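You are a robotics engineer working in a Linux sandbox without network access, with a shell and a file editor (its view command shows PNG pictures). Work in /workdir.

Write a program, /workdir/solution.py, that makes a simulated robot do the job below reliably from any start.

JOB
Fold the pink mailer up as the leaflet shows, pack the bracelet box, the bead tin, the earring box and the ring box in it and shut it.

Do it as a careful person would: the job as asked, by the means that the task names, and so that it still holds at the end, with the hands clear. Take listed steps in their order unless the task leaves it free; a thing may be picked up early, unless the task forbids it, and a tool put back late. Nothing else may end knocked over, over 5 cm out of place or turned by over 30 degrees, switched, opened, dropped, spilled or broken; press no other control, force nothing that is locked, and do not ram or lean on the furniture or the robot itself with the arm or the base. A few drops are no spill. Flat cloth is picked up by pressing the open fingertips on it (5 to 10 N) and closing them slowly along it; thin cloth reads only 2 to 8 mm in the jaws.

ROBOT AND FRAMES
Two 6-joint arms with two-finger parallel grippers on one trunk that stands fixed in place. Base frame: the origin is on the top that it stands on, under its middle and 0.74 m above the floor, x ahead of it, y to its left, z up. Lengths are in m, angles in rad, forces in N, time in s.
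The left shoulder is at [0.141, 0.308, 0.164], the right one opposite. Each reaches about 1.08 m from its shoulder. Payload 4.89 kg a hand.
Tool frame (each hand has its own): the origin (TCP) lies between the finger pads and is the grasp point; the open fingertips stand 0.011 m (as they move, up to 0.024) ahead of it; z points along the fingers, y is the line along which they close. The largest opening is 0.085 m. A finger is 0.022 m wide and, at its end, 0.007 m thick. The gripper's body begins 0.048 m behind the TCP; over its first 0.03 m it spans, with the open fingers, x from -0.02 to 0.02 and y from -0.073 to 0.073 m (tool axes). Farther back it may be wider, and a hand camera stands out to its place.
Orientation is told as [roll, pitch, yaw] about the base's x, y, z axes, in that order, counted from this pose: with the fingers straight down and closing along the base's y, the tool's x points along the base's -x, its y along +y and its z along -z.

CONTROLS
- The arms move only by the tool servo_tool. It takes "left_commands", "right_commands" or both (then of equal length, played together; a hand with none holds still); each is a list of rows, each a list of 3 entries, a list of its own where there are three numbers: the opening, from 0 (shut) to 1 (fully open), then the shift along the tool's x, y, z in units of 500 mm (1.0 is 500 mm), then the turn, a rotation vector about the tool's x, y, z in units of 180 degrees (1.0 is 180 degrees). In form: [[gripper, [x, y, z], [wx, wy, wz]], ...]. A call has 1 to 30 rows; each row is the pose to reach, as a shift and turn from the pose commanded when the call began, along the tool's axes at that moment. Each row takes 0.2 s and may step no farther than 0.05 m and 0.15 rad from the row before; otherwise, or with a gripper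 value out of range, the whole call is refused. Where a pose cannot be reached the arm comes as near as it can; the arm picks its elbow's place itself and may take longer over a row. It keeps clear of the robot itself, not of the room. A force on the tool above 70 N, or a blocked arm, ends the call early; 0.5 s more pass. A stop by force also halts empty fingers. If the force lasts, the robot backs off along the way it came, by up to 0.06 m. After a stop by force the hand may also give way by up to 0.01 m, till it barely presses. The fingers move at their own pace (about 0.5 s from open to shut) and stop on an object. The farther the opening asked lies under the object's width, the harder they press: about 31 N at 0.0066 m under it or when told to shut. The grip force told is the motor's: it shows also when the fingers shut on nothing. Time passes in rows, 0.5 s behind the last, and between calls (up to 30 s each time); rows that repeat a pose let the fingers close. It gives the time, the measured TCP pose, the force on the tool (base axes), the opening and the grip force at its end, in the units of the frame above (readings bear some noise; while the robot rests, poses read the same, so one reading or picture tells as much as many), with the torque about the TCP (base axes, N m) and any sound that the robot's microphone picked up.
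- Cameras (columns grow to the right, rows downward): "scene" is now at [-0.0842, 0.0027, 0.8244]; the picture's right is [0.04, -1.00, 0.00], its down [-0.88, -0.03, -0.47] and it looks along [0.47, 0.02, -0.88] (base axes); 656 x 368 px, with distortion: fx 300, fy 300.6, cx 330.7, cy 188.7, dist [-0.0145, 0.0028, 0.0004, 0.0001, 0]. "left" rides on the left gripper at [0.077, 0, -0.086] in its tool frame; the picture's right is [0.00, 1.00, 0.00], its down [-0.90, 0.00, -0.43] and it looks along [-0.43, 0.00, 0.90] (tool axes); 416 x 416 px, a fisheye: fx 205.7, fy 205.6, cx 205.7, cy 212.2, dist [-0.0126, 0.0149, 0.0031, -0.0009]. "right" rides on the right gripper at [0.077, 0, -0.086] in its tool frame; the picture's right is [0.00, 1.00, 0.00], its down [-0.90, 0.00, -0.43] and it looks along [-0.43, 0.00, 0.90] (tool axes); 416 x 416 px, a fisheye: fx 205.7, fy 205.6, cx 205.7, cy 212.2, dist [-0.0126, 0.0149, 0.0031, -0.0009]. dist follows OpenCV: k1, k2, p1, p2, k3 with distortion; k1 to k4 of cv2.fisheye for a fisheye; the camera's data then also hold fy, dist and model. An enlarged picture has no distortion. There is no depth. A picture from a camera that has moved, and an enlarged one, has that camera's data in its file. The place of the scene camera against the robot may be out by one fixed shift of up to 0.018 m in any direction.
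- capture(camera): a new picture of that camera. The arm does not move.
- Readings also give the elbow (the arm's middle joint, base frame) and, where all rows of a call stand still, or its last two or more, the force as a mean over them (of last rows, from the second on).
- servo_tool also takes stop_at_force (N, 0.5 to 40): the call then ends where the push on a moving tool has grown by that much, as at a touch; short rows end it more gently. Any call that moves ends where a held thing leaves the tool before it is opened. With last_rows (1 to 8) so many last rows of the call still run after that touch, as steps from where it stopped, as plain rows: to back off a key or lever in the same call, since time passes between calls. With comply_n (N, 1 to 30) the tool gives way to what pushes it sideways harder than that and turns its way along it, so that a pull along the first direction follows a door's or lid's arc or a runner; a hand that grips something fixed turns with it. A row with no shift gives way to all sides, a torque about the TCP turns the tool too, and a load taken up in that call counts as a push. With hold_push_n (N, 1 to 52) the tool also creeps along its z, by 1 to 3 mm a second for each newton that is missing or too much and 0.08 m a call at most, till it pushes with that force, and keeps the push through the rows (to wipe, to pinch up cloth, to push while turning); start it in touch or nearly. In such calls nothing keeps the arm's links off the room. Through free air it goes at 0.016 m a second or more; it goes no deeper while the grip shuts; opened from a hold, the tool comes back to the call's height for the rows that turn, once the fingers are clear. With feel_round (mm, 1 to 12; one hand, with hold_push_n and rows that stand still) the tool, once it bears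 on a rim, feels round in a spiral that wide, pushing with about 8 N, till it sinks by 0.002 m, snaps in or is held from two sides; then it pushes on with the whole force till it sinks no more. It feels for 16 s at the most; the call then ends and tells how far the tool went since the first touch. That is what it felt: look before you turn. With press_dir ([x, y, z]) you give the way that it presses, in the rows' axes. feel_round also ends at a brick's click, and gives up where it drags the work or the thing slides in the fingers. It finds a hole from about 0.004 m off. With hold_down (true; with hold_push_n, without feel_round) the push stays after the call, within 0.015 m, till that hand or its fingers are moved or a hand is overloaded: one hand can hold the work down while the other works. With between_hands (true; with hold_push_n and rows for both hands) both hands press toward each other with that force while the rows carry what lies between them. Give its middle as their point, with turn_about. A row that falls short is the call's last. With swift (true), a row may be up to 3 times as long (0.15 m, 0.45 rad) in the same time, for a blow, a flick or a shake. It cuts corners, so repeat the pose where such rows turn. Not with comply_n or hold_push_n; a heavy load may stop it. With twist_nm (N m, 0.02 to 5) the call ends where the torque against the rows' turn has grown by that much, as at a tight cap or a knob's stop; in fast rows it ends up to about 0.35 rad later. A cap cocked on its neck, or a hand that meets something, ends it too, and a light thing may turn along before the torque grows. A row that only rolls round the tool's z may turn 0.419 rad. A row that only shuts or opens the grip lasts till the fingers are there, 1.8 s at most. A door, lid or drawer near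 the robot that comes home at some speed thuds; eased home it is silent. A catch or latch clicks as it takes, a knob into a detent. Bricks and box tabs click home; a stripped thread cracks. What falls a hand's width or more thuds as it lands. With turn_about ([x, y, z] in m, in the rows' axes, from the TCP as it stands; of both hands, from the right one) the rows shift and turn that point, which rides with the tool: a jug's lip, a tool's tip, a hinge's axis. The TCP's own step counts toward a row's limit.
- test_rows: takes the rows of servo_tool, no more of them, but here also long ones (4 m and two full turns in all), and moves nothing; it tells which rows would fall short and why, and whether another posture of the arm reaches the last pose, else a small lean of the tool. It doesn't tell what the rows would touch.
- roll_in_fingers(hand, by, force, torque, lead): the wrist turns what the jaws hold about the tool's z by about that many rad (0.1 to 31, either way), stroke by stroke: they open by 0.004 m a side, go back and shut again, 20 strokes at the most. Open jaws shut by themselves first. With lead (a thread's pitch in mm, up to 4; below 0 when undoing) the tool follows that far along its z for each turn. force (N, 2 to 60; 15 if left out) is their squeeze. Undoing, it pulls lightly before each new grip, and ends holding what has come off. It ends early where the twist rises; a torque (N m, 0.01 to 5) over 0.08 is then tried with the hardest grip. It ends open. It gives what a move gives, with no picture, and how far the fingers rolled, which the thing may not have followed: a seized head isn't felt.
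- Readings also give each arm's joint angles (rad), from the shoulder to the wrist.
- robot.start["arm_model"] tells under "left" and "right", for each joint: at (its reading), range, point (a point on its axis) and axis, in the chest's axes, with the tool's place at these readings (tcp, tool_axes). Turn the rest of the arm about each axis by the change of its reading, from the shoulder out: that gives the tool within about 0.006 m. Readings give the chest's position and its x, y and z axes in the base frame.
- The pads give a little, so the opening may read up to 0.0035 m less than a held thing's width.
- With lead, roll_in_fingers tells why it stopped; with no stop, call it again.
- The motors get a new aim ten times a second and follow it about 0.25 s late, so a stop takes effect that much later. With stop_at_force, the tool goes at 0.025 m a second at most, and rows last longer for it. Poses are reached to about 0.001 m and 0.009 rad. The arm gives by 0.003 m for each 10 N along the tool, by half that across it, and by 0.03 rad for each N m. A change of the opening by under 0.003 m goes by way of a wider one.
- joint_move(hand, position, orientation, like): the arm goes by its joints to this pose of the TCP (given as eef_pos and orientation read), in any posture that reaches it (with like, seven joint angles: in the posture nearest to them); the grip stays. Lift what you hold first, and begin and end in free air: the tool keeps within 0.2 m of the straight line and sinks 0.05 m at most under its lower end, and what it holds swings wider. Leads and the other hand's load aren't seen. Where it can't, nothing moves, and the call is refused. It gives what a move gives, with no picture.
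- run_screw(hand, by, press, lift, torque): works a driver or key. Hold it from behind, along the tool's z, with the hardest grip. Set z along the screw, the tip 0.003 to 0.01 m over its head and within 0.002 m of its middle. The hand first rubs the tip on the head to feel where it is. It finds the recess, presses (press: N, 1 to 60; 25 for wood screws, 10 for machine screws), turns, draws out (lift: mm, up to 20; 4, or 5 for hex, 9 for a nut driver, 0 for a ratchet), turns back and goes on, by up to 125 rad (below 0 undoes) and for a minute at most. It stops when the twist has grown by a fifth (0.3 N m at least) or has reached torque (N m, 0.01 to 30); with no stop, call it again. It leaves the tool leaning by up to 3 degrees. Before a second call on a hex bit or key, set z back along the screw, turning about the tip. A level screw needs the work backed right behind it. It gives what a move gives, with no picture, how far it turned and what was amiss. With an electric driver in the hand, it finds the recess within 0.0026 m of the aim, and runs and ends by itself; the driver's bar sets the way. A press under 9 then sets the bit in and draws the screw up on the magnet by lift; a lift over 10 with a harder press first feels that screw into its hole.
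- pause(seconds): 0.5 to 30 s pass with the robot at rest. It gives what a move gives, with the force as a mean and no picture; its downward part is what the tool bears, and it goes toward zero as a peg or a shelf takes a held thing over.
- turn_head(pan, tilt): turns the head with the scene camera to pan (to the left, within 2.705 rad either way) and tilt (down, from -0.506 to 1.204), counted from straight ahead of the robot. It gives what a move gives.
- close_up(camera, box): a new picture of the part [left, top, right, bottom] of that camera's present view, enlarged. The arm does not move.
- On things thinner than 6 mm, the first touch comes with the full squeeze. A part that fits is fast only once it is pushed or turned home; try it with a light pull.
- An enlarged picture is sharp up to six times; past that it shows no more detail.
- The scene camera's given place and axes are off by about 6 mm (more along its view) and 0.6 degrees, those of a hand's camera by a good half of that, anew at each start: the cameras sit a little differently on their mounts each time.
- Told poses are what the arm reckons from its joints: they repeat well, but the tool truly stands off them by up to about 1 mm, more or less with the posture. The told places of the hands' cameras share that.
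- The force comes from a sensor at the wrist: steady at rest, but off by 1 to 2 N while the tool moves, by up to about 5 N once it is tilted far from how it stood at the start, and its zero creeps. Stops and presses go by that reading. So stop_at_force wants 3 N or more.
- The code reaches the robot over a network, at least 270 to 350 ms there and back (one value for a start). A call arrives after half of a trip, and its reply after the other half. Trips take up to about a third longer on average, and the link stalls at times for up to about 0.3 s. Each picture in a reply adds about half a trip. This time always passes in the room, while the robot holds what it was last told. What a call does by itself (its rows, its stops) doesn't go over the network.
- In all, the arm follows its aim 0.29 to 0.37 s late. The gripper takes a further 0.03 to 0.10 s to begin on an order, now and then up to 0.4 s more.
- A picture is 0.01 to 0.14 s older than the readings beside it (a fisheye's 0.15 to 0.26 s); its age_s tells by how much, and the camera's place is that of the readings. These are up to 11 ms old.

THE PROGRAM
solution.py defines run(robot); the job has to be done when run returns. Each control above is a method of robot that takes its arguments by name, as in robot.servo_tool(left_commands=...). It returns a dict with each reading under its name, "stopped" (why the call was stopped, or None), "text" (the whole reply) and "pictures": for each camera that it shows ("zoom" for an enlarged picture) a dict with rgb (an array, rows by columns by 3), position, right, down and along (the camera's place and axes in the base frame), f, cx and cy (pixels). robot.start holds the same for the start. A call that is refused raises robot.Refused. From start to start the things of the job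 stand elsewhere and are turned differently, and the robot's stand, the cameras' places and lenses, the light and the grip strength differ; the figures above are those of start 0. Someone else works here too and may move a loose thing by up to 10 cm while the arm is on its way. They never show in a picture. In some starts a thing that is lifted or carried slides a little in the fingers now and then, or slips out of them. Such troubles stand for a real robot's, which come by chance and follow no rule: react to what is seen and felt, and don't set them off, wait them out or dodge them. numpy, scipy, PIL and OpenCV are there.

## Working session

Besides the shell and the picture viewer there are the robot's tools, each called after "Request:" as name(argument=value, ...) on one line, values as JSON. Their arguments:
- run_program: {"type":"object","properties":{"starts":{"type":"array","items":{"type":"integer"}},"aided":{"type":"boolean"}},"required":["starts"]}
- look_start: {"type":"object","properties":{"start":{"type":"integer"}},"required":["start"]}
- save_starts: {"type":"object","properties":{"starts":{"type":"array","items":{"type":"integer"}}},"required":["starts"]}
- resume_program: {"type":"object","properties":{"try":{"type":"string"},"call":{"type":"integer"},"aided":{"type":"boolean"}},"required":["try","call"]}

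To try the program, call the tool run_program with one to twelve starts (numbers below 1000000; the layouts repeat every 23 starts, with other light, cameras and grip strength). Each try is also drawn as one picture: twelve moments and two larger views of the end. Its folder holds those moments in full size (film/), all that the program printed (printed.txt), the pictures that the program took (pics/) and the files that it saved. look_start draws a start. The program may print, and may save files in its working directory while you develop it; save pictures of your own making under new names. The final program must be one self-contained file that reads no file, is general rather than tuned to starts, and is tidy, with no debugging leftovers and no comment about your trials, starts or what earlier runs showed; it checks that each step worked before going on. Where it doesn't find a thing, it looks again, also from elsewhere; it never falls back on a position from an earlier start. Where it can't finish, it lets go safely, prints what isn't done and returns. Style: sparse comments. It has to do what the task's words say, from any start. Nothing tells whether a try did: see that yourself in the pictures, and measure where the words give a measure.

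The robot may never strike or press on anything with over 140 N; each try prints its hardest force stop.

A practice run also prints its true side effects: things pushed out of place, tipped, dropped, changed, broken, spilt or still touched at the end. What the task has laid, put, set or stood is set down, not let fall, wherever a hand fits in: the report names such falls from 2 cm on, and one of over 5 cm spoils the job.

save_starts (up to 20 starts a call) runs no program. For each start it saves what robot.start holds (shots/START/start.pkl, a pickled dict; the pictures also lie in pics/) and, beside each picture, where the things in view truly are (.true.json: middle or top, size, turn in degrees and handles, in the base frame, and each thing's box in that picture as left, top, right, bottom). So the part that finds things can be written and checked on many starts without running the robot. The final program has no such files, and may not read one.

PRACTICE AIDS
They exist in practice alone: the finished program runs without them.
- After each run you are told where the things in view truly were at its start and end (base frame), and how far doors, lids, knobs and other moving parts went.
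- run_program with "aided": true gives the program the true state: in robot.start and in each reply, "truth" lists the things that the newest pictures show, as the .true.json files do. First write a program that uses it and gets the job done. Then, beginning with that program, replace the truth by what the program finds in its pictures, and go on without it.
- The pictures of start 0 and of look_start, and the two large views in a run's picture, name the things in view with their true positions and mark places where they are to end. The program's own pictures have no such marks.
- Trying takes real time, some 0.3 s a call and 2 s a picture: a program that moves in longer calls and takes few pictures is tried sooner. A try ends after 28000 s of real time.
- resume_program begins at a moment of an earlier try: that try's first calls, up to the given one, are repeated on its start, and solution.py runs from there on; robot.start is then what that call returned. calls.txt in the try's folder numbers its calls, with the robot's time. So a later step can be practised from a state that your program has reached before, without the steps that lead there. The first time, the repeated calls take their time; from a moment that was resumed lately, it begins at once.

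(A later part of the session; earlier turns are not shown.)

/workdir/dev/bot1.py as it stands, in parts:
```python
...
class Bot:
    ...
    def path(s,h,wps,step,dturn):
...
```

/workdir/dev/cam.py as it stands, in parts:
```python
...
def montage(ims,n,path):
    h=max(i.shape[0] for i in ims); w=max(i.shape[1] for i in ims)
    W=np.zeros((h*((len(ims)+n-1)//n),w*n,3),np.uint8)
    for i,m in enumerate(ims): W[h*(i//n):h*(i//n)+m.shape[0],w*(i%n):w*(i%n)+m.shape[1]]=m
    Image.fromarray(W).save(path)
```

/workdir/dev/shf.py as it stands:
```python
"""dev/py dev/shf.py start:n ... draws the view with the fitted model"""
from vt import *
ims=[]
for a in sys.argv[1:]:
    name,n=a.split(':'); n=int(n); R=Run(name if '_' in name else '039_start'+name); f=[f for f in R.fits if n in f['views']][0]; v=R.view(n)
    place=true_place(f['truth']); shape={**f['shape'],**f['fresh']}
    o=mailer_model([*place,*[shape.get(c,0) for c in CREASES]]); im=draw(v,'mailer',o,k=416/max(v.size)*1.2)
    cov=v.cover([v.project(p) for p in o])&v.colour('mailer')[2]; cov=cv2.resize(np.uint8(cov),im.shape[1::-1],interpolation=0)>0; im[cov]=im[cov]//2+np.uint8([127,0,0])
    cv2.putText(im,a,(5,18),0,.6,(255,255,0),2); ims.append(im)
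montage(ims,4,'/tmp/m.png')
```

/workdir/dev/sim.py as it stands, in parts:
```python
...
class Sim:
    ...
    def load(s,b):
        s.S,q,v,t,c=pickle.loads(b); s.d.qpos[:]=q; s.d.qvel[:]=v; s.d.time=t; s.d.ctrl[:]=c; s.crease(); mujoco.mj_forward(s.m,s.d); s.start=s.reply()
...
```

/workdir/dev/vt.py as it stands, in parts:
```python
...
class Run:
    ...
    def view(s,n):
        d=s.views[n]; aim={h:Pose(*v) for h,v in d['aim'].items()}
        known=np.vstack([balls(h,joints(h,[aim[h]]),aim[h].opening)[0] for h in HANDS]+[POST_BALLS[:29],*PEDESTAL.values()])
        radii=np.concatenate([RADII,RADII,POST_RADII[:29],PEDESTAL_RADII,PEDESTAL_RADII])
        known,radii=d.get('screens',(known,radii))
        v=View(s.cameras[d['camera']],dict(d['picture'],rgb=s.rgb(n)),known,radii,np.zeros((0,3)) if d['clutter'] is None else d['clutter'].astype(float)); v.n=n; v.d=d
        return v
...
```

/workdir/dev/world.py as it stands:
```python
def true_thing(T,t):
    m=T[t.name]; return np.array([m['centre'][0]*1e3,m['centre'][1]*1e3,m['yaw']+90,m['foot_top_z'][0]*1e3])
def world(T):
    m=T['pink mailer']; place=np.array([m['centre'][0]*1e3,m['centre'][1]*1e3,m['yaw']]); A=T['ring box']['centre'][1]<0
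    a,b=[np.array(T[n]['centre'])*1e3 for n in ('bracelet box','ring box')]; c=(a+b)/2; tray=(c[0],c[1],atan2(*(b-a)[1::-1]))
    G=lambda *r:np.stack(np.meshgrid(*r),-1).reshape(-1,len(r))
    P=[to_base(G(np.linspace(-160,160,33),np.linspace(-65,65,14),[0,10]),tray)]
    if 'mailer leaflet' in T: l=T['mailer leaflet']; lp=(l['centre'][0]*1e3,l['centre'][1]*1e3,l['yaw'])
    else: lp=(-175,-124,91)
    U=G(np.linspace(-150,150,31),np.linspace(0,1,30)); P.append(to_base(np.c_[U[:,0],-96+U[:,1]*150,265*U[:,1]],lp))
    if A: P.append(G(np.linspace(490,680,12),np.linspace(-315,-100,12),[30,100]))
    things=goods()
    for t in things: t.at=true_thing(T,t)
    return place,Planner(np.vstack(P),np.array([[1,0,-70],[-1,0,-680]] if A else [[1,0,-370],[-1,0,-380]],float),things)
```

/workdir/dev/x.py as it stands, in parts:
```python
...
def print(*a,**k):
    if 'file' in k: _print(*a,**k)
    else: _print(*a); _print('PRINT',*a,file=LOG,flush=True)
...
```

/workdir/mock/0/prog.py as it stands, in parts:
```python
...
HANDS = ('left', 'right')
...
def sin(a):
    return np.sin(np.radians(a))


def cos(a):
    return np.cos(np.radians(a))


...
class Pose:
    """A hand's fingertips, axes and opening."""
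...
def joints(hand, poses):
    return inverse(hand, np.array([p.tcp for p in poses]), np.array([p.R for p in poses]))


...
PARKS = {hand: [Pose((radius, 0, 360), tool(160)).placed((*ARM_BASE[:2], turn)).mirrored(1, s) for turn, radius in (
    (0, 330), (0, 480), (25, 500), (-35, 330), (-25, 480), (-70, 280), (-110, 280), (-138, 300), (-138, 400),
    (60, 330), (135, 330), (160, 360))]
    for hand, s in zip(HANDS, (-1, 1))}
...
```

View /tmp/m.png

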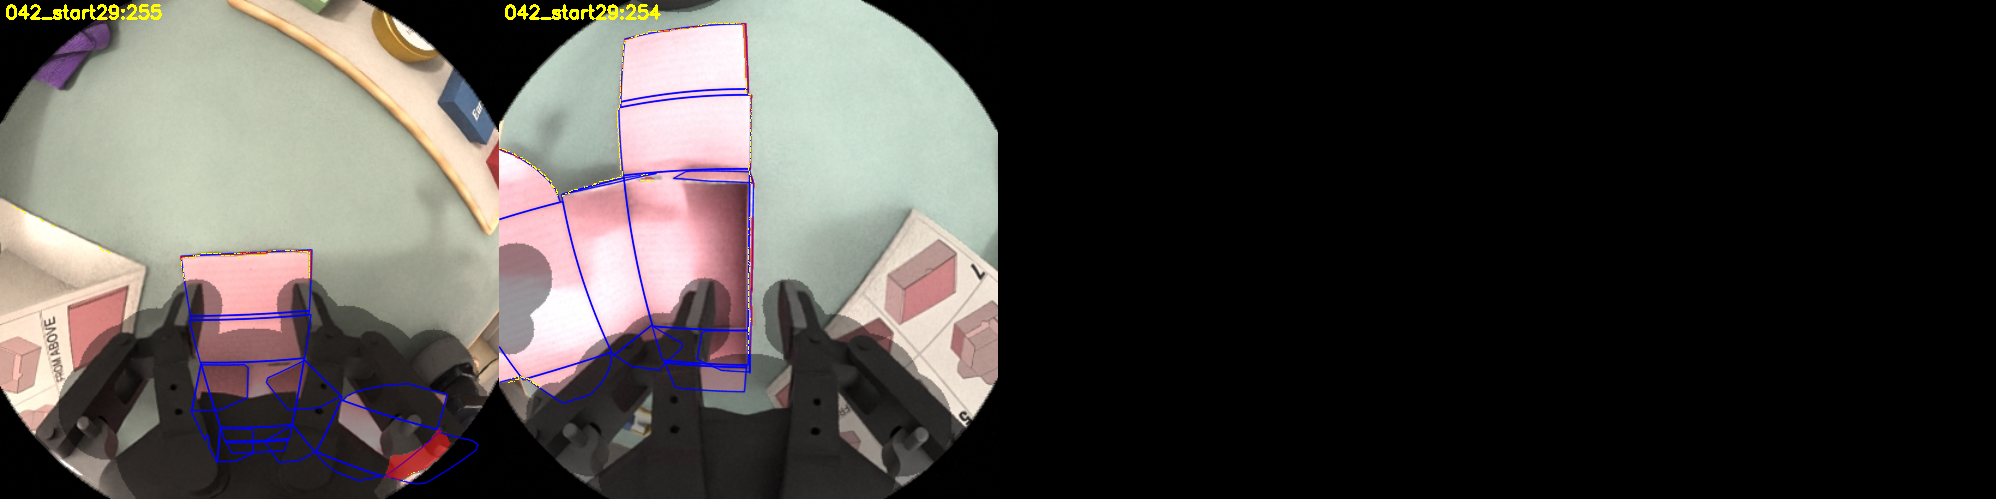

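```bash
cd /workdir; ls runs/042_start29/pics | sed -n 60,70p; dev/py - <<'E'
import cv2,glob
f=glob.glob('/workdir/runs/042_start29/pics/*255*right.png') or glob.glob('/workdir/runs/042_start29/pics/255*')
print(f)
im=cv2.imread([x for x in f if x.endswith('png')][0]); cv2.imwrite('/tmp/m.png',cv2.resize(im[250:,250:],None,fx=3,fy=3))
E
grep -n "forearm" -B22 -A8 runs/042_start55/log.txt | cut -c1-250 | head -44
```

```text
122_right.png
129_zoom.json
129_zoom.png
130_right.json
130_right.png
136_left.json
136_left.png
137_right.json
137_right.png
160_zoom.json
160_zoom.png
[]
129-  142 t371/1152/49 follow [-1 0 1 -0] rfe=147 | r[ 54.2 -22.4  14.9] F[-0.7  2.   0.6] w0
130-  144 t383/1189/49 follow [-1 0 1 -0] rfe=87 | r[118.2 -25.3  91.2] F[-2.3  0.5  0. ] w0
131-  145 t385/1193/49 let_go [-1 0 1 -0] f=88 | l[-30.  -56.   29.8] F[0.8 1.  0.4] w30
132-  146 t387/1199/49 let_go [-1 0 1 -0]  | l[-30.3 -55.5  99.6] F[0.7 0.6 0. ] w30
133-  151 t395/1244/50 travel [-1 1 1 0]  | l[-536.7  101.1  360.6] F[ 0.9  0.5 -0.9] w30
134-  152 t401/1254/50 travel [-1 1 1 0]  | r[ 783.5 -249.1  359.8] F[ 0.8 -0.  -0.2] w0
135-  154 t406/1268/51 travel [-0 1 1 -0]  | l[-31.2  94.9 213.7] F[0.7 1.  0.7] w30
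136-LOCATE 155 t406/1283/51 place [195.8 138.4 285. ] error [-0.3  1.3 -0. ] views [('s', 147), ('l', 148), ('r', 149), ('s', 153), ('l', 155)] met [ 553.  652.  795. 1323. 1228.] missed [ 0. 13.  0.  0.  5.] doubt [0.2 0.2 0.1] | wrong rfe=5 | true 
137-CHOOSE 155 t406/1284/52 left back ear room -20 None
138-CARRY 155 t406/1287/55 right 4 14 [195.8 138.4 285. ] -> [ 135.8 -101.6  200. ] gaps post/pedestal [19.5 77.3]
139-  156 t415/1299/55 travel [-0 1 1 -0]  | l[-141.6 -344.2  360.3] F[2.2 0.1 0.1] w30
140-  158 t425/1311/55 travel [-0 1 1 -0]  | r[-71.  -55.4  93.6] F[ 1.6 -2.  -0.2] w34
141-CONFIRM 159 t425/1320/56 place [195.9 138.3 285.1] error [-0.3  1.3 -0.1] views [('l', 148), ('r', 149), ('s', 153), ('l', 155), ('r', 159)] met [ 652.  794. 1323. 1231.  762.] missed [7. 1. 0. 2. 8.] doubt [0.2 0.2 0.1] | wrong rfe=6 | true t=-6
142-  160 t428/1323/56 take_wall [-0 1 1 -0]  | r[-44.9 -55.2  29.5] F[ 0.9 -1.8 -0.3] w34
143-  161 t430/1330/56 grip [-0 1 1 -0]  | r[-44.5 -55.2  29.2] F[ 1.  -2.3 -0.2] w2
144-  162 t436/1347/56 carry [216 -119 1 -85] f=90 | r[157.  -79.2  29. ] F[-0.5 -2.1  1.2] w2
145-  163 t437/1350/56 let_go [-1 -0 1 -0] f=88 | r[-46.3 -55.3  29.3] F[ 2.5 -0.6  1.1] w30
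146-  164 t439/1352/56 let_go [-1 -0 1 -0]  | r[-72.3 -55.7  94.1] F[ 2.7 -0.7  0.8] w30
147-LOCATE 166 t439/1373/56 place [ 135.4 -100.3  200.1] error [-1.3  1.2 -0.1] views [('s', 165), ('r', 166)] met [1313.  773.] missed [0. 9.] doubt [0.3 0.3 0.1] | wrong rfe=6 | true b=69 l=-31 lbe=-8 f=88 lfe=-11 rfe=87
148-CHOOSE 166 t439/1373/56 left back ear room 14 ('left', 0, 4, 'Press')
149-  167 t442/1376/56 travel [-1 1 1 -0]  | r[48.4 -2.8 95. ] F[-0.4  0.1 -0.6] w0
150-  168 t448/1385/56 travel [-1 1 1 -0]  | l[-197.8   90.2   66.8] F[0.3 0.8 1. ] w0
151:    > the left forearm leant on something, up to 37 N
152-    > hardest press of base, trunk or arm so far: 37 N
153-CONFIRM 170 t448/1416/57 place [ 136.7 -100.9  200.1] error [-0.2  0.2 -0.1] views [('s', 165), ('r', 166), ('l', 169), ('r', 170)] met [1314.  774.  706.  697.] missed [ 0.  8. 33. 51.] doubt [0.2 0.2 0.1] | wrong rfe=5 | true b=69 l=-31 rbe=87 
154-  171 t451/1419/57 hold_down [-0 0 1 -0]  | r[26.4 -2.3 10. ] F[ 0.1  0.5 -0.4] w0
155:    > the left forearm leant on something, up to 38 N
156-    > hardest press of base, trunk or arm so far: 38 N
157-  172 t453/1427/57 hold_down [-1 1 1 -0]  | r[24.  -2.8  4.2] F[3.2 0.5 7.1] w0
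158:    > the left forearm leant on something, up to 38 N
159-    > hardest press of base, trunk or arm so far: 38 N
160-  174 t456/1435/57 follow [-1 -0 1 -0]  | l[-193.9   92.    62.3] F[0.  0.6 1.2] w0
161:    > the left forearm leant on something, up to 38 N
162-    > hardest press of base, trunk or arm so far: 38 N
163:    > the left forearm leant on something, up to 75 N
164-    > hardest press of base, trunk or arm so far: 73 N
165:    > stopped in row 4 (left hand): the arm was blocked (forearm on something outside); the commanded pose is now the measured one
166:PRINT Trying again: a move was stopped in row 4 (left hand): the arm was blocked (forearm on something outside); the commanded pose is now the measured one
167-  175 t458/1440/57 back_off [-1 -0 1 -0]  | l[-216.2   89.8   87.8] F[0.6 1.3 0.8] w0
168:    > the left forearm leant on something, up to 34 N
169-    > hardest press of base, trunk or arm so far: 73 N
170-  176 t460/1444/57 back_off [-1 -0 1 -0]  | r[44.6 -2.8 81.2] F[-0.5  0.7 -1. ] w0
171-    > hardest press of base, trunk or arm so far: 73 N
172-LOCATE 179 t460/1482/57 place [ 137.5 -100.5  200.1] error [-0.7 -0.3 -0.1] views [('s', 177), ('l', 178), ('r', 179)] met [1130.  701.  569.] missed [ 1. 22.  4.] doubt [0.3 0.2 0.1] | wrong  | true b=69 l=-31 rbe=87 lbe=-8 f=88 rfe=87Traceback (most recent call last):
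  File "<stdin>", line 4, in <module>
IndexError: list index out of range
```

```bash
cd /workdir; grep -n "spot\|PRINT\|CHOOSE.*ring\|TRUTH moved\|map " runs/042_start55/log.txt | cut -c1-200 | head -60
```

```text
4:  map tray [ 274.7 -333.    44. ] error [-8.3 -6.   1. ]
5:  map leaflet [485.7 162.8 260.5] error [ 3.7 -3.2 -0.5]
11:  map tray [ 280.  -326.9  223.2] error [-3.   0.1  0.2]
12:  map leaflet [484.6 165.6 260.8] error [ 2.6 -0.4 -0.2]
17:  spot scene 21 bracelet box [ 197.8 -239.   131.     6.2] error [-1.2 -1.  -0.   0.2]
18:  spot scene 21 bead tin [ 251.3 -295.7    0.     5.9] error [-0.7 -1.7  0.  -0.1]
19:  spot scene 21 earring box [ 305.4 -354.3   48.1    5.9] error [-1.6 -2.3  1.1 -0.1]
20:  spot scene 21 ring box None error [999. 999.   9. 999.]
22:  spot scene 22 ring box [410.3  65.3  81.7   0. ] error [ 48.3 475.3  42.7  -6. ]
95:  map tray [ 280.1 -326.7  223.3] error [-2.9  0.3  0.3]
96:  map leaflet [484.8 165.7 260.8] error [ 2.8 -0.3 -0.2]
166:PRINT Trying again: a move was stopped in row 4 (left hand): the arm was blocked (forearm on something outside); the commanded pose is now the measured one
318:    TRUTH moved mailer leaflet [482. 166. 133.] -> [512. 169. 133.] -96.0 0
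476:  spot left 379 bracelet box [ 198.9 -238.2  131.8    6.1] error [-0.1 -0.2  0.8  0.1]
483:    TRUTH moved bracelet box [ 199. -238.   16.] -> [ 199. -238.  119.] 41.0 0
486:    TRUTH moved bracelet box [ 199. -238.  119.] -> [223.  16. 220.] 175.0 9
487:    TRUTH moved bracelet box [223.  16. 220.] -> [218.  39. 119.] -174.0 10
491:    TRUTH moved bracelet box [218.  39. 119.] -> [220.  40.  89.] -174.0 10
494:    TRUTH moved bracelet box [220.  40.  89.] -> [220.  39.  16.] -174.0 10
505:  spot left 394 bead tin [ 253.1 -290.3    0.     5.5] error [ 1.1  3.7  0.  -0.5]
512:    TRUTH moved bead tin [ 252. -294.   17.] -> [ 253. -295.  120.] 38.0 0
515:    TRUTH moved bead tin [ 253. -295.  120.] -> [224. -26. 120.] -44.0 10
519:    TRUTH moved bead tin [224. -26. 120.] -> [226. -26.  90.] -45.0 10
522:    TRUTH moved bead tin [226. -26.  90.] -> [226. -27.  20.] -45.0 10
525:    TRUTH moved bracelet box [220.  39.  16.] -> [219.  46.  12.] -173.0 0
531:CHOOSE 406 t923/2995/86 earring box room 25 ('left', 8)
534:  spot left 409 earring box [ 307.7 -351.3   45.9    5.6] error [ 0.7  0.7 -1.1 -0.4]
541:    TRUTH moved earring box [ 307. -352.   17.] -> [ 308. -353.  123.] 47.0 0
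544:    TRUTH moved earring box [ 308. -353.  123.] -> [ 267. -149.  279.] 177.0 11
545:    TRUTH moved earring box [ 267. -149.  279.] -> [219.  36. 122.] -82.0 0
549:    TRUTH moved earring box [219.  36. 122.] -> [222.  37.  93.] -83.0 0
552:    TRUTH moved earring box [222.  37.  93.] -> [222.  36.  34.] -83.0 0
560:CHOOSE 422 t960/3078/87 ring box room 2 ('left', 0)
571:    TRUTH moved bracelet box [219.  46.  12.] -> [286. -19.  12.] 147.0 0
572:    TRUTH moved bead tin [226. -27.  20.] -> [243. -79.  13.] -85.0 0
573:    TRUTH moved earring box [222.  36.  34.] -> [283. -28.  33.] -123.0 0
581:CHOOSE 434 t1004/3198/109 ring box room 6 ('left', 32)
586:  spot left 438 ring box [471.2 176.1  16.9   0.1] error [109.2 586.1 -22.1  -5.9]
588:PRINT Trying again: the ring box has moved
593:  map tray [ 280.5 -326.9  223.4] error [-2.5  0.1  0.4]
594:  map leaflet [515.1 168.6 263.9] error [ 3.1 -0.4 -0.1]
596:CHOOSE 445 t1028/3268/115 ring box room 3 ('left', 20)
601:    TRUTH moved mailer leaflet [512. 169. 133.] -> [540. 176. 133.] -96.0 0
604:  spot left 449 ring box [462.1  66.   -1.    0. ] error [100.1 476.  -40.   -6. ]
606:PRINT Trying again: the ring box has moved
608:CHOOSE 452 t1046/3316/116 ring box room 9 ('left', 20)
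611:  spot left 454 ring box [492.9 188.4  73.1  -0. ] error [130.9 598.4  34.1  -6. ]
613:PRINT Trying again: the ring box has moved
615:CHOOSE 456 t1054/3346/118 ring box room -1 ('left', 20)
616:CHOOSE 456 t1054/3361/133 ring box room -1 ('left', 20)
619:  spot left 458 ring box [470.   92.4  60.3   0. ] error [108.  502.4  21.3  -6. ]
621:PRINT Trying again: the ring box has moved
623:CHOOSE 460 t1073/3397/134 ring box room 1 ('left', 32)
624:CHOOSE 460 t1073/3413/150 ring box room 1 ('left', 32)
627:  spot left 462 ring box [491.  171.5  75.5   0. ] error [129.  581.5  36.5  -6. ]
629:PRINT Trying again: the ring box has moved
631:PRINT FAILED the ring box would not go
```

```bash
cd /workdir; cat > dev/nudge.py <<'E'
"""first views at which the leaflet / tray are seen moved"""
import sys,pickle,numpy as np
for r in sys.argv[1:]:
    recs=[]
    with open(r+'/records.pkl','rb') as f:
        while True:
            try: recs.append(pickle.load(f))
            except EOFError: break
    last={}
    for k,d in recs:
        if k!='view': continue
        for n,t in d['truth'].items():
            if 'centre' not in t or n.startswith('pink') or n in('bracelet box','bead tin','earring box','ring box') or n not in d['seen']: continue
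            c=np.array(t['centre'])*1e3
            if n in last and np.linalg.norm(c-last[n][0])>1.8: print(r,n,'between',last[n][1],d['n'],np.round(c-last[n][0]),t.get('yaw'))
            last[n]=(c,d['n']) if n not in last or np.linalg.norm(c-last[n][0])>1.8 else (last[n][0],d['n'])
E
dev/py dev/nudge.py runs/04[12]_start*; grep -c "leant" runs/04[12]_start*/log.txt | grep -v ":0"
```

```text
runs/041_start27 order tray between 345 359 [-3.  1.  0.] -97.0
runs/041_start37 order tray between 342 356 [-2.  0.  0.] -94.0
runs/042_start36 mailer leaflet between 65 162 [2. 0. 0.] -99.0
runs/042_start36 purple beaded t-shirt between 269 416 [24. -9. -1.] None
runs/042_start43 order tray between 400 414 [-2. -8.  0.] -2.0
runs/042_start44 mailer leaflet between 141 256 [14. -8.  0.] -94.0
runs/042_start55 mailer leaflet between 155 280 [30.  3.  0.] -96.0
runs/042_start55 mailer leaflet between 441 449 [28.  7.  0.] -96.0
runs/042_start63 order tray between 395 416 [6. 1. 0.] 94.0
runs/042_start44/log.txt:1
runs/042_start55/log.txt:6
runs/042_start63/log.txt:9
```

```bash
cd /workdir; grep -n "leant" -B4 -A2 runs/042_start44/log.txt | cut -c1-220; echo ....; awk '/CHOOSE.*bracelet/{p=1} p' runs/042_start63/log.txt | cut -c1-230 | head -70
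```

```text
133-LOCATE 149 t369/1210/53 place [ 68.6 146.4 345.2] error [ 2.2  1.2 -0.2] views [('s', 147), ('l', 148), ('r', 149)] met [1348. 1269.  841.] missed [ 3. 11. 17.] doubt [0.3 0.3 0.1] | wrong  | true rbe=-9 l=-34 b=77 f
134-CHOOSE 149 t369/1210/53 right back ear room 13 ('right', 0, 5, 'Press')
135-  151 t378/1227/53 travel [5 -0 1 -2]  | l[-42.9 -15.5  93.5] F[ 0.4 -0.1  1.2] w0
136-  152 t382/1233/53 travel [5 -0 1 -2]  | r[196.4  87.9  61.8] F[-1.5 -1.1  0. ] w0
137:    > the right forearm leant on something, up to 8 N
138-CONFIRM 154 t382/1252/54 place [ 68.8 146.3 345.1] error [ 4.4 -0.1 -2.1] views [('s', 147), ('l', 148), ('r', 149), ('l', 153), ('r', 154)] met [1350. 1273.  834.  589.  731.] missed [  1.   8.  26. 428. 153.] doubt
139-  155 t385/1257/54 hold_down [5 0 1 -2]  | l[-16.5  -0.6  11. ] F[ 1.  -0.5  0.6] w0
....
CHOOSE 391 t860/2899/94 bracelet box room 6 ('right', 20)
  392 t864/2904/94 travel [-1 -1 1 -0]  | l[-224.1   -0.9   98.5] F[ 0.8  1.5 -0.3] w50
    > left hand out of reach, approached as far as the arm can: row 3 (row 3: the arm would meet the other arm; short by 0.031 m and 0.035 rad)
  393 t872/2913/95 travel [-1 -1 1 -0]  | l[ 248.3 -239.1  358.7] F[1.3 0.5 1.1] w50
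  394 t877/2920/95 travel [-1 -1 1 -0]  | r[388.5 212.5 116.2] F[ 0.6 -0.8  0.2] w65
  spot right 395 bracelet box [  57.2 -228.8    1.7    6. ] error [ 0.2 -1.8  0.7  0. ]
  396 t879/2929/96 pack [-1 -1 1 -0]  | r[390.5 214.5  37. ] F[ 0.6 -0.5  0.4] w65
  397 t881/2931/96 pack [-1 -1 1 -0]  | r[389.7 214.3  17.1] F[ 0.2 -0.8  0.3] w65
  398 t883/2934/96 grip [-1 -1 1 -0]  | r[389.8 213.9  18.1] F[ 0.7 -0.6  0.2] w46
    TRUTH moved bracelet box [  57. -227.   16.] -> [  56. -226.  116.] 92.0 0
  399 t885/2937/96 pack [-1 -1 1 -0]  | r[390.3 213.9 116.3] F[ 0.8 -0.2 -0.4] w46
    TRUTH moved bracelet box [  56. -226.  116.] -> [196. 227. 187.] 143.0 33
  400 t889/2944/96 travel [-1 -1 1 -0]  | r[-37.4   2.3 184.4] F[ 8.2 12.7  2.8] w46
    > right hand out of reach, approached as far as the arm can: row 14 (row 14: the arm would meet the other arm; short by 0.038 m and 0.0 rad)
    > the left upper arm leant on something, up to 23 N
  401 t890/2946/96 travel [-1 -1 1 -0]  | r[-37.5   2.2 183.9] F[ 7.1 11.9  1.8] w46
    > right hand out of reach, approached as far as the arm can: row 1 (row 1: the arm would meet the other arm; short by 0.047 m and 0.0 rad)
    > the left upper arm leant on something, up to 14 N
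  402 t891/2948/96 travel [-1 -1 1 -0]  | r[-37.6   2.3 183.6] F[ 6.9 11.8  1.8] w46
    > right hand out of reach, approached as far as the arm can: row 1 (row 1: the arm would meet the other arm; short by 0.047 m and 0.0 rad)
    > the left upper arm leant on something, up to 13 N
    TRUTH moved bracelet box [196. 227. 187.] -> [ 386. -418.  359.] 160.0 51
  403 t896/2956/96 travel [-1 -1 1 -0]  | r[300.5 582.9 355.7] F[ 0.2 -0.4 -0.7] w46
    > the left upper arm leant on something, up to 13 N
  404 t898/2959/96 travel [-1 -1 1 -0]  | l[ 230.1 -125.1  358.4] F[0.7 0.7 0.5] w50
    > left hand out of reach, approached as far as the arm can: row 3 (row 3: the arm would meet the robot's body; short by 0.022 m and 0.07 rad)
  405 t899/2962/96 travel [-1 -1 1 -0]  | l[ 230.2 -125.3  358.4] F[0.8 0.1 0.4] w50
    > left hand out of reach, approached as far as the arm can: row 1 (row 1: the arm would meet the robot's body; short by 0.041 m and 0.14 rad)
  406 t900/2964/97 travel [-1 -1 1 -0]  | l[ 228.8 -123.8  360.5] F[0.9 0.6 0.3] w50
    > left hand out of reach, approached as far as the arm can: row 1 (row 1: the arm would meet the robot's body; short by 0.042 m and 0.087 rad)
    TRUTH moved bracelet box [ 386. -418.  359.] -> [194. 234. 204.] 143.0 43
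  407 t906/2974/97 travel [-1 -1 1 -0]  | r[-39.7  -4.7 203. ] F[-4.9  6.4  5.8] w46
    > right hand out of reach, approached as far as the arm can: row 20 (row 20: the arm would meet the other arm; short by 0.04 m and 0.052 rad)
    > the left upper arm leant on something, up to 12 N
  408 t907/2976/97 travel [-1 -1 1 -0]  | r[-39.   -5.2 202.3] F[-3.9  4.8  3.7] w46
    > right hand out of reach, approached as far as the arm can: row 1 (row 1: the arm would meet the other arm; short by 0.047 m and 0.087 rad)
    > the left upper arm leant on something, up to 10 N
  409 t908/2978/97 travel [-1 -1 1 -0]  | r[-38.9  -5.2 202.1] F[-3.8  4.5  3.6] w46
    > right hand out of reach, approached as far as the arm can: row 1 (row 1: the arm would meet the other arm; short by 0.046 m and 0.087 rad)
    > the left upper arm leant on something, up to 7 N
PRINT Trying again: no free way for the right arm
  410 t909/2981/97 travel [-1 -1 1 -0]  | r[-38.9  -5.2 202.1] F[-3.7  4.6  3.7] w46
    > right hand out of reach, approached as far as the arm can: row 1 (row 1: the arm would meet the other arm; short by 0.043 m and 0.087 rad)
    > the left upper arm leant on something, up to 7 N
    TRUTH moved bracelet box [194. 234. 204.] -> [  55. -228.  117.] 91.0 40
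  411 t914/2988/97 travel [-1 -1 1 -0]  | r[391.1 213.1 115.3] F[ 0.5 -0.9 -0.1] w46
    > the left upper arm leant on something, up to 7 N
    TRUTH moved bracelet box [  55. -228.  117.] -> [  55. -228.   86.] 91.0 40
  412 t915/2990/97 set_down [-1 -1 1 -0]  | r[390.6 212.8  85. ] F[ 0.3 -0.4 -0.3] w46
    TRUTH moved bracelet box [  55. -228.   86.] -> [  55. -227.   38.] 91.0 39
  413 t919/2995/97 set_down [-1 -1 1 -0]  | r[390.  212.8  36.2] F[ 0.8 -1.1  1.2] w46
    > stopped in row 12 (right hand): the force on the tool changed by as much as was asked; the commanded pose now lies on the row's line, as far along as the tool got
    TRUTH moved bracelet box [  55. -227.   38.] -> [  56. -220.   16.] 89.0 0
  414 t920/2997/97 set_down [-1 -1 1 -0]  | r[391.1 213.5  35.3] F[ 1.5 -0.5  0. ] w55
  415 t922/2999/97 set_down [-1 -1 1 -0]  | r[384.  205.9 114.9] F[ 0.9 -0.4 -0.1] w55
LOCATE 417 t922/3016/98 place [170.1 201.1 226.3] error [-1.3  0.  -0.3] views [('s', 416), ('l', 417)] met [909. 352.] missed [444.  83.] doubt [0.4 0.3 0.3] | wrong rw=7 | true t=46 b=88 l=-28 rbe=90 rw=90 ro=90 rt=92 rfe=90 ri=
  418 t924/3020/98 travel [-1 0 1 -0]  | l[ 228.5 -123.   360.5] F[0.5 0.8 1. ] w50
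    > left hand out of reach, approached as far as the arm can: row 1 (row 1: the arm would meet the robot's body; short by 0.048 m and 0.14 rad)
  419 t926/3024/98 travel [-1 0 1 -0]  | l[ 227.6 -122.   361.6] F[0.9 1.1 0.3] w50
    > left hand out of reach, approached as far as the arm can: row 1 (row 1: the arm would meet the robot's body; short by 0.027 m and 0.14 rad)
  420 t928/3027/98 travel [-1 0 1 -0]  | l[160.2 -91.4 321.4] F[ 0.9 -0.1  1. ] w50
    > left hand out of reach, approached as far as the arm can: row 3 (row 3: the arm would meet the robot's body; short by 0.037 m and 0.122 rad)
  421 t932/3034/99 travel [-1 0 1 -0]  | r[651.1 599.7 360.5] F[ 0.2  0.3 -0.1] w55
  422 t933/3037/99 travel [-1 0 1 -0]  | l[160.4 -91.3 321.4] F[0.6 0.7 0.1] w50
    > left hand out of reach, approached as far as the arm can: row 1 (row 1: the arm would meet the robot's body; short by 0.042 m and 0.14 rad)
  423 t934/3040/99 travel [-1 0 1 -0]  | l[160.4 -91.3 321.4] F[0.6 1.  0.1] w50
    > left hand out of reach, approached as far as the arm can: row 1 (row 1: the arm would meet the robot's body; short by 0.042 m and 0.14 rad)
  424 t936/3042/99 travel [-1 0 1 -0]  | l[160.4 -91.3 321.4] F[0.3 0.4 0. ] w50
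    > left hand out of reach, approached as far as the arm can: row 1 (row 1: the arm would meet the robot's body; short by 0.042 m and 0.14 rad)
  spot scene 425 bracelet box [  57.2 -220.4   -0.4    6. ] error [ 1.2 -0.4  0.6  0. ]
```

```bash
cd /workdir; ls runs/042_start63/ runs/042_start63/film | head -40; awk '$1>=398 && $1<=416 || /CHOOSE 4[01]/' runs/042_start43/log.txt | cut -c1-200 | head -30
```

```text
runs/042_start63/:
calls.txt
film
film.png
log.txt
pics
printed.txt
records.pkl
solution.py

runs/042_start63/film:
00_0s.png
01_40s.png
02_67s.png
03_111s.png
04_171s.png
05_271s.png
06_346s.png
07_489s.png
08_685s.png
09_901s.png
10_997s.png
11_1030s.png
  398 t913/2945/80 travel [-0 -0 1 -0]  | r[ 337.7 -325.7  361.1] F[-0.6  0.2 -0.6] w50
  399 t917/2949/81 travel [-0 -0 1 -0]  | l[167.3  45.8 114.7] F[ 0.1 -0.6 -0.7] w65
  401 t919/2959/81 pack [-0 -0 1 -0]  | l[167.   46.7  35.9] F[-0.1 -0.4 -0.4] w65
  402 t921/2960/81 pack [-0 -0 1 -0]  | l[166.8  46.7  15.9] F[ 0.6 -0.3  0. ] w65
  403 t923/2963/81 grip [-0 -0 1 -0]  | l[166.9  47.1  16.7] F[ 0.3 -0.2 -0.2] w46
  404 t925/2966/81 pack [-0 -0 1 -0]  | l[167.1  46.7 115.3] F[-0.  -0.5 -0.6] w46
  405 t927/2970/81 travel [-0 -0 1 -0]  | l[-36.6  -0.3 116.7] F[ 0.4 -0.4 -0.5] w46
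  407 t930/2980/81 set_down [-0 -1 1 -0]  | l[-36.6  -0.1  85.7] F[ 0.7 -0.6 -0.4] w46
  408 t934/2986/81 set_down [-0 -1 1 -0]  | l[-36.2   0.2  15.2] F[ 0.1 -0.2  0.5] w46
  409 t935/2992/81 set_down [-0 -1 1 -0]  | l[-36.3   0.1  16.3] F[ 0.  -2.6  4.7] w56
  410 t937/2994/81 set_down [-0 -1 1 -0]  | l[-31.5 -10.2 114.7] F[ 0.5 -0.7 -0.5] w55
CHOOSE 412 t937/3009/82 bead tin room 25 ('left', 8)
  413 t943/3016/82 travel [1 -1 1 0]  | l[238.6  74.2 115.4] F[ 0.1 -0.3  0.4] w74
  415 t946/3028/82 pack [1 -1 1 0]  | l[245.1  76.1  39.7] F[0.1 0.1 0.6] w74
  416 t948/3031/82 pack [1 -1 1 0]  | l[245.6  76.5  17.8] F[ 0.  -0.3  0.5] w74
```

```bash
cd /workdir; sed -n 388,396p runs/042_start63/calls.txt | cut -c1-200; grep -n "out of reach" runs/042_start63/log.txt | head -3 | cut -c1-200;  awk '$1>=376 && $1<=392' runs/042_start63/log.txt | cut -c1-170; grep -c "out of reach" runs/04[12]_start*/log.txt | grep -v ":0"
```

```text
388 859.9 s servo_tool
389 860.2 s close_up
390 860.7 s capture
391 861.2 s capture
392 864.1 s servo_tool
393 871.5 s servo_tool
394 876.9 s servo_tool
395 877.1 s capture
396 879.0 s servo_tool
347:    > left hand out of reach, approached as far as the arm can: row 3 (row 3: the arm would meet the other arm; short by 0.031 m and 0.035 rad)
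358:    > right hand out of reach, approached as far as the arm can: row 14 (row 14: the arm would meet the other arm; short by 0.038 m and 0.0 rad)
361:    > right hand out of reach, approached as far as the arm can: row 1 (row 1: the arm would meet the other arm; short by 0.047 m and 0.0 rad)
  376 t839/2814/93 travel [-1 -1 1 -0]  | l[-116.8   -7.9  116.5] F[0.6 2.5 0.2] w50
  377 t841/2816/93 travel [-1 -1 1 -0]  | r[ 24.9 122.9 245.6] F[-0.1  0.4 -1.1] w60
  380 t844/2836/93 hold_down [-1 -1 1 -0]  | l[-96.7  -8.1  67.2] F[0.8 2.  0. ] w50
  381 t845/2838/93 hold_down [-0 -1 1 -0]  | l[-94.   -7.9  60.3] F[-0.   2.8  1. ] w50
  383 t849/2845/93 follow [-0 -1 1 -0]  | r[ 25.4  97.6 178.6] F[ 0.1  0.1 -0.5] w60
  384 t851/2852/93 follow [-0 -1 1 -0]  | r[ 24.6  97.8 178.2] F[ 0.2  0.3 -1.3] w6
  385 t854/2862/93 follow [-0 -1 1 -0] t=94 l=-51 | r[ 24.9 138.5 138.3] F[1.6 2.6 4.6] w2
  386 t857/2873/93 follow [-0 -1 1 -0] t=46 b=88 | r[ 25.1  92.5 230.3] F[ 0.6 -0.7 -0.2] w40
  388 t860/2877/93 let_go [-0 -1 1 -0] l=-28 | l[-115.7   -8.8  115.9] F[0.4 1.9 0.4] w50 r[ 25.   92.7 230.2] F[ 0.9 -0.7 -0.9] w40
  388 t860/2877/93 let_go [-0 -1 1 -0]  | l[-115.7   -8.8  115.9] F[0.4 1.9 0.4] w50 r[ 25.   92.7 230.2] F[ 0.9 -0.7 -0.9] w40
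  392 t864/2904/94 travel [-1 -1 1 -0]  | l[-224.1   -0.9   98.5] F[ 0.8  1.5 -0.3] w50
runs/042_start53/log.txt:1
runs/042_start63/log.txt:62
```

View /workdir/runs/042_start63/film/09_901s.png

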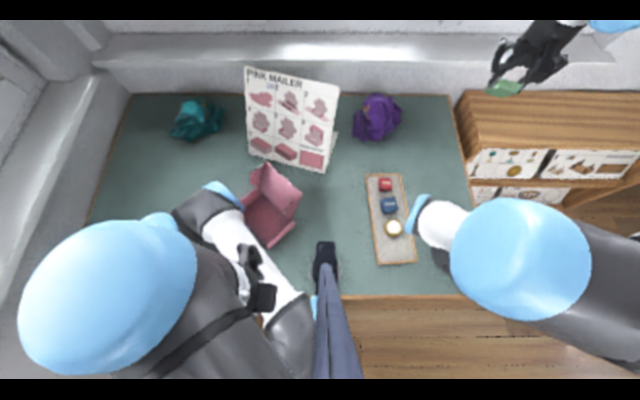

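```bash
cd /workdir; cat dev/st.py; cat > /tmp/o.py <<'E'
import sys; sys.path.insert(0,'/workdir/dev')
from vt import *
import glob,pickle
def out(h,p):
    q=joints(h,[p])[0]; return 425*sin(q[1])+392*sin(q[1]+q[2])+100*cos(q[1]+q[2]-q[3]),q
allo=[]
for r in sorted(glob.glob('/workdir/runs/04[12]_start*')):
    with open(r+'/records.pkl','rb') as f:
        while True:
            try: k,d=pickle.load(f)
            except EOFError: break
            if k!='view': continue
            for h in HANDS:
                o,q=out(h,Pose(*d['aim'][h])); allo.append((o,r[-11:],d['n'],h,d['by']))
                if r.endswith('63') and 388<d['n']<396: print(d['n'],h,o,q.round())
allo.sort(); print(*allo[:25],sep='\n'); print(np.percentile([a[0] for a in allo],[1,2,5,10]))
print([round(out('right',p)[0]) for p in PARKS['right']])
E
cd dev; ./py /tmp/o.py
```

```text
"""a Rover restored from a recorded state, without a robot"""
from vt import *
def restored(name,n):
    st=Run(name).states[n]; r=Rover.__new__(Rover); r.aim={h:Pose(*v) for h,v in st['aim'].items()}; r.load=None; r.random=np.random.default_rng(0)
    r.shape,r.place,r.things=st['shape'],st['place'],goods()
    for t,(at,packed) in zip(r.things,st['things']): t.at,t.packed=at,packed
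    r.planner=Planner(st['clutter'].astype(float),st['table'],r.things)
    def play(paths,**k):
        for h,p in paths.items(): print('  play',h,len(p),p[-1].tip); r.aim[h]=p[-1]
    r.play=play; r.settle=lambda hand: None
    return r
389 left 223.04883386317724 [ -18.  -35.  143.   88.   80. -154.]
389 right 540.9891246013657 [ 72.   9.  99. 114. 116.  21.]
390 left 223.04883386317724 [ -18.  -35.  143.   88.   80. -154.]
390 right 540.9891246013657 [ 72.   9.  99. 114. 116.  21.]
391 left 223.04883386317724 [ -18.  -35.  143.   88.   80. -154.]
391 right 540.9891246013657 [ 72.   9.  99. 114. 116.  21.]
395 left 301.56922919953223 [111. -26. 104.  79.  90.  -4.]
395 right 247.82921700665773 [ 62. -30. 141.  94.  99. 153.]
(np.float64(111.50284522339523), '042_start36', 454, 'right', 'confirm')
(np.float64(111.50284522339523), '042_start36', 455, 'right', 'confirm')
(np.float64(139.58766166390865), '042_start43', 378, 'right', 'locate')
(np.float64(139.58766166390865), '042_start43', 379, 'right', 'locate')
(np.float64(139.58766166390865), '042_start43', 380, 'right', 'locate')
(np.float64(152.6467284733897), '042_start79', 378, 'left', 'locate')
(np.float64(152.6467284733897), '042_start79', 379, 'left', 'locate')
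(np.float64(152.6467284733897), '042_start79', 380, 'left', 'locate')
(np.float64(155.47639610591466), '042_start44', 372, 'left', 'confirm')
(np.float64(155.47639610591466), '042_start44', 373, 'left', 'confirm')
(np.float64(157.97630994767104), '042_start34', 8, 'left', 'look_from')
(np.float64(164.81034018486588), '041_start28', 329, 'right', 'locate')
(np.float64(164.81034018486588), '041_start28', 330, 'right', 'locate')
(np.float64(164.81034018486588), '041_start28', 331, 'right', 'locate')
(np.float64(165.92549547876158), '042_start43', 367, 'right', 'confirm')
(np.float64(165.92549547876158), '042_start43', 368, 'right', 'confirm')
(np.float64(166.36505838193355), '042_start43', 8, 'left', 'look_from')
(np.float64(172.20222090250002), '041_start30', 169, 'left', 'look_from')
(np.float64(172.20222090250002), '041_start30', 172, 'left', 'look_from')
(np.float64(174.98151885600348), '042_start38', 10, 'left', 'look_from')
(np.float64(174.98151885600348), '042_start38', 13, 'left', 'look_from')
(np.float64(175.30542017385338), '042_start38', 8, 'left', 'look_from')
(np.float64(179.7103134637931), '042_start36', 290, 'right', 'confirm')
(np.float64(179.7103134637931), '042_start36', 291, 'right', 'confirm')
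(np.float64(181.0503500599086), '041_start45', 14, 'right', 'look_from')
[200.1 213.9 226.3 242. ]
[302, 461, 482, 302, 461, 246, 246, 268, 377, 302, 302, 334]
```

```bash
cd /workdir; grep -n "LOCATE" runs/042_start63/log.txt | tail -12 | cut -c1-150; dev/py dev/shf.py 042_start63:389 042_start63:375 042_start63:416 042_start63:395 2>&1 | tail -3
```

```text
231:LOCATE 262 t607/2114/76 place [147.4 187.7 196.4] error [-0.9 -1.1 -0.4] views [('s', 261), ('r', 262)] met [1326.  572.] missed [3. 1.] doubt [0.
255:LOCATE 289 t652/2288/78 place [147.4 188.7 196.4] error [-0.7 -0.1 -0.4] views [('s', 287), ('l', 288), ('r', 289)] met [973. 440. 556.] missed [ 
273:LOCATE 308 t693/2417/80 place [147.5 186.6 197.1] error [ 0.4 -0.5 -0.1] views [('s', 306), ('l', 307), ('r', 308)] met [642. 690. 408.] missed [ 
290:LOCATE 329 t734/2528/81 place [146.5 188.  197.4] error [-0.2  1.1 -0.4] views [('s', 327), ('l', 328), ('r', 329)] met [617. 479. 318.] missed [ 
301:LOCATE 339 t758/2593/89 place [187.2 186.6 227.3] error [-0.9 -2.6 -0.3] views [('s', 338), ('r', 339)] met [849. 355.] missed [17. 40.] doubt [0.
316:LOCATE 358 t802/2711/91 place [177.5 191.3 228.8] error [-0.9 -1.5  0.2] views [('s', 356), ('l', 357), ('r', 358)] met [934. 617. 753.] missed [0
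330:LOCATE 375 t835/2811/92 place [171.  201.  226.3] error [-1.4 -1.4 -0.3] views [('s', 373), ('l', 374), ('r', 375)] met [722. 545. 736.] missed [ 
344:LOCATE 391 t860/2898/94 place [171.  201.  226.4] error [-0.8 -0.7 -0.4] views [('s', 389), ('l', 390), ('r', 391)] met [334. 329. 614.] missed [0
400:LOCATE 417 t922/3016/98 place [170.1 201.1 226.3] error [-1.3  0.  -0.3] views [('s', 416), ('l', 417)] met [909. 352.] missed [444.  83.] doubt [
476:LOCATE 458 t997/3184/112 place [170.1 201.1 226.3] error [-1.3  0.  -0.3] views [('s', 449), ('l', 450)] met [0.] missed [0.] doubt [20. 20.  8.] 
491:LOCATE 467 t1008/3219/114 place [170.1 201.1 226.3] error [-1.3  0.  -0.3] views [('s', 459), ('l', 460)] met [0.] missed [0.] doubt [20. 20.  8.]
506:LOCATE 476 t1018/3254/117 place [170.1 201.1 226.3] error [-1.3  0.  -0.3] views [('s', 468), ('l', 469)] met [0.] missed [0.] doubt [20. 20.  8.]
    name,n=a.split(':'); n=int(n); R=Run(name if '_' in name else '039_start'+name); f=[f for f in R.fits if n in f['views']][0]; v=R.view(n)
                                                                                       ~~~~~~~~~~~~~~~~~~~~~~~~~~~~~~~~~~~~~~^^^
IndexError: list index out of range
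```

```bash
cd /workdir; cat > /tmp/o2.py <<'E'
import sys; sys.path.insert(0,'/workdir/dev')
from vt import *
R=Run('042_start63'); ims=[]
for n in (338,356,373,389):
    v=R.view(n); im=np.array(v.picture['rgb']).copy(); im[v.hidden]=im[v.hidden]//2+np.uint8([0,0,100]); im=cv2.resize(im,(400,int(400*im.shape[0]/im.shape[1]))); im=cv2.copyMakeBorder(im,0,max(0,420-im.shape[0]),0,0,0)[:420]; cv2.putText(im,str(n),(5,18),0,.6,(255,255,0),2); ims.append(im)
montage(ims,4,'/tmp/m.png')
E
cd dev; ./py /tmp/o2.py
```

```text
(no output)
```

View /tmp/m.png

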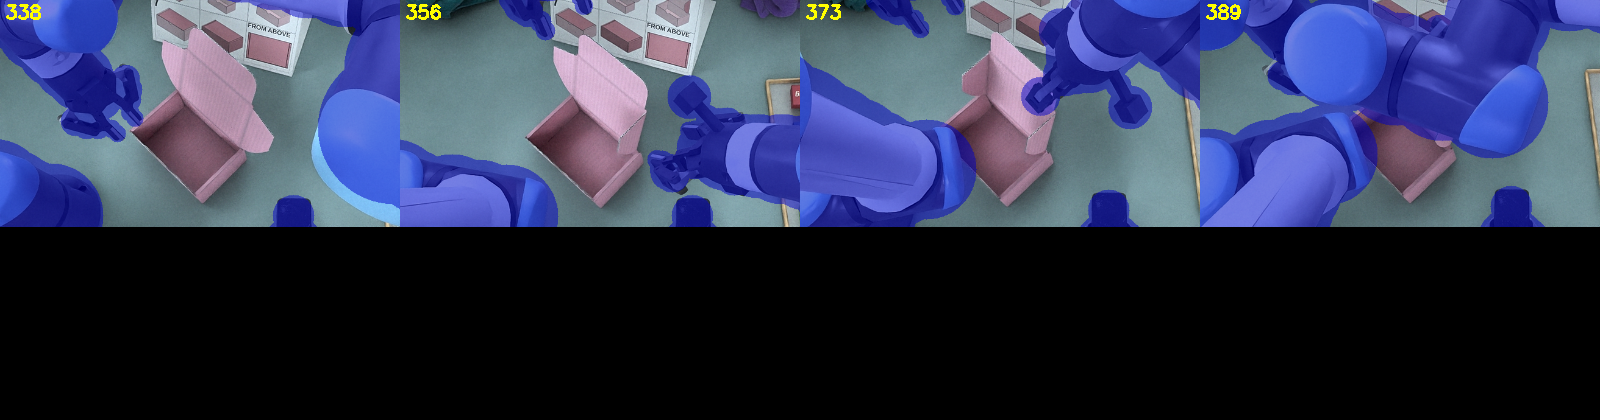

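```bash
cd /workdir; grep -v "travel\|follow\|feel" runs/042_start34/log.txt | cut -c1-170 | head -24; cat dev/why.py | head -40; cat dev/top.py | head -12
```

```text
  2 t3/4/0 begin [0 0 0 0]  | l[559.6  37.2 380. ] F[-0.2  0.  -0.1] w85 r[ 579.8 -460.3  380. ] F[0.1 0.4 0.1] w85
  map tray [ 184.6 -195.1  277.5]
  map leaflet [469.7 127.  273. ] error [-7.3 -1.   2. ]
  map tray [ 193.4 -191.2   97.7]
  map leaflet [477.7 130.3 272.5] error [0.7 2.3 1.5]
CALIBRATE 16 t38/152/7 place [ 92.5 167.8 276.7] error [-0.   1.5  0.3] views [('s', 6), ('l', 8), ('l', 10), ('r', 14), ('r', 16)] met [1358.  819. 1343. 1397. 1424.] mi
  mounts {'left': array([-0.4,  1.7,  7. , -0.6, -0.3,  0.2]), 'right': array([ 0.5,  1.1,  2.1, -0. ,  0.2, -0. ]), 'scene': array([-4.8, -6.2,  9.7,  0.1,  0.1, -0.2])}
  spot scene 21 bracelet box [  74.3 -209.     5.6    6. ] error [ 0.3  1.  -0.4  0. ]
  spot scene 21 bead tin [ 150.4 -198.5    0.     5.9] error [ 0.4  1.5  0.  -0.1]
  spot scene 21 earring box [ 230.6 -187.2   13.7    5.9] error [ 1.6  1.8  1.7 -0.1]
  spot scene 21 ring box [ 308.6 -177.3    3.7    5.9] error [-0.4  1.7 -0.3 -0.1]
CHOOSE 21 t59/202/8 front wall room -20 None
SHOVE 21 t59/203/9 left [ 92.5 167.8 276.7] -> [ 88.3 203.5 276.7]
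CONFIRM 24 t70/238/9 place [ 92.5 167.9 276.7] error [0.1 1.5 0.3] views [('l', 8), ('l', 10), ('r', 14), ('r', 16), ('l', 24)] met [ 820. 1346. 1399. 1426.  824.] missed
LOCATE 31 t79/295/9 place [ 88.5 203.7 276.1] error [ 0.8  1.4 -0.1] views [('s', 30), ('l', 31)] met [952. 699.] missed [1. 2.] doubt [0.2 0.3 0.1] | wrong  | true 
CHOOSE 31 t79/295/9 front wall room -17 ('left', 4, 0, 'Press')
CHOOSE 31 t79/296/10 front wall room -17 ('left', 4, 0, 'Press')
PRINT Trying again: no room for the front wall
LOCATE 33 t79/320/10 place [ 88.5 203.7 276.1] error [ 0.8  1.4 -0.1] views [('s', 32), ('l', 33)] met [952. 696.] missed [1. 2.] doubt [0.2 0.3 0.1] | wrong  | true 
CHOOSE 33 t79/321/10 front wall room -17 ('left', 4, 0, 'Press')
CHOOSE 33 t79/321/11 front wall room -17 ('left', 4, 0, 'Press')
CHOOSE 33 t79/322/11 front wall room -17 ('left', 4, 0, 'Press')
PRINT Trying again: no room for the front wall
LOCATE 35 t79/356/11 place [ 88.5 203.7 276.1] error [ 0.8  1.4 -0.1] views [('s', 34), ('l', 35)] met [966. 690.] missed [1. 2.] doubt [0.2 0.3 0.1] | wrong  | true 
from plan import *
names=['sh']*3+['up']*len(UPPER_ARM)+['el']*3+['fo']*len(FOREARM)+['w1']*5+['w2']*3+['ba']*6+['mount']*5+['kn']*2+['fi']*6
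def why(P,h,poses,place,card):
    ps=[p.placed(place) for p in poses]; q=joints(h,ps); B=balls(h,q,np.array([p.opening for p in ps])); outer,radii=B[:,OUTBOARD-5:],RADII[OUTBOARD-5:]
    c=card.room(to_local(np.nan_to_num(B[:,:LINKS]),place)[...,None,:],RADII[:LINKS,None])-6
    T=dict(joint=10*np.minimum(q-JOINT_MIN,JOINT_MAX-q).min(1),self=gaps(outer,radii,B[:,:INBOARD],RADII[:INBOARD])-32,ped=gaps(outer,radii,PEDESTAL[h],PEDESTAL_RADII)-28,post=gaps(B,RADII,POST_BALLS,POST_RADII)-16,table=(B[:,:GRIPPER,2]-RADII[:GRIPPER]).min(1)-40,things=P.cloud.room(B[:,OUTBOARD:],RADII[OUTBOARD:])-3,card=c.min(1))
    return ' '.join('%s=%.0f@%d%s'%(k,v.min(),v.argmin(),names[c[v.argmin()].argmin()] if k=='card' else 'q%d'%(np.minimum(q-JOINT_MIN,JOINT_MAX-q)[v.argmin()].argmin()+1) if k=='joint' else '') for k,v in T.items() if not v.min()>15)
def explain(P,task,shape,place,hands=HANDS,top=3):
    shapes=[shape]+[{**shape,**s} for s in task.shapes]; card=functools.cache(lambda *d:Cloud(rim(shapes[slice(*d)]))); pl=np.array(place,float)
    print(task.name,pl.round(),'card',P.card_room(shapes,pl[None]).round(),'rate',P.rate(task,shape,pl[None])[0].round())
    for h in hands:
        r=[min(P.arm_room(h,s.poses,pl[None],card(*s.during))[0][0] for s in w.strokes) for w in task.ways]
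        for i in np.argsort(r)[::-1][:top]: print('  ',h,'way',i,'%.0f'%r[i],'|'.join(why(P,h,s.poses,pl,card(*s.during)) for s in task.ways[i].strokes))
        print('     holds by other',['%.0f %s'%(P.arm_room(OTHER[h],x.poses,pl[None],card(0,None))[0][0],why(P,OTHER[h],x.poses,pl,card(0,None))) for x in task.holds])
"""top view of a planner state"""
from st import *
def top(P,shape,places,dots=None,f='/tmp/m.png'):
    im=np.full((900,1100,3),255,np.uint8); px=lambda p:np.int32(np.column_stack([550-np.atleast_2d(p)[:,1],700-np.atleast_2d(p)[:,0]]))
    for p in px(P.points): cv2.circle(im,p,2,(120,120,120),-1)
    for c,r in zip(px(FIXED_BALLS),FIXED_RADII): cv2.circle(im,c,int(r),(0,0,0),1)
    for place,col in zip(places,((255,0,0),(0,0,255),(0,160,0),(200,120,0))):
        for o in outlines(shape).values(): cv2.polylines(im,[px(to_base(o,place))],True,col,1)
    for p in px(dots) if dots is not None else (): cv2.circle(im,p,3,(255,0,255),-1)
    Image.fromarray(im).save(f)
```

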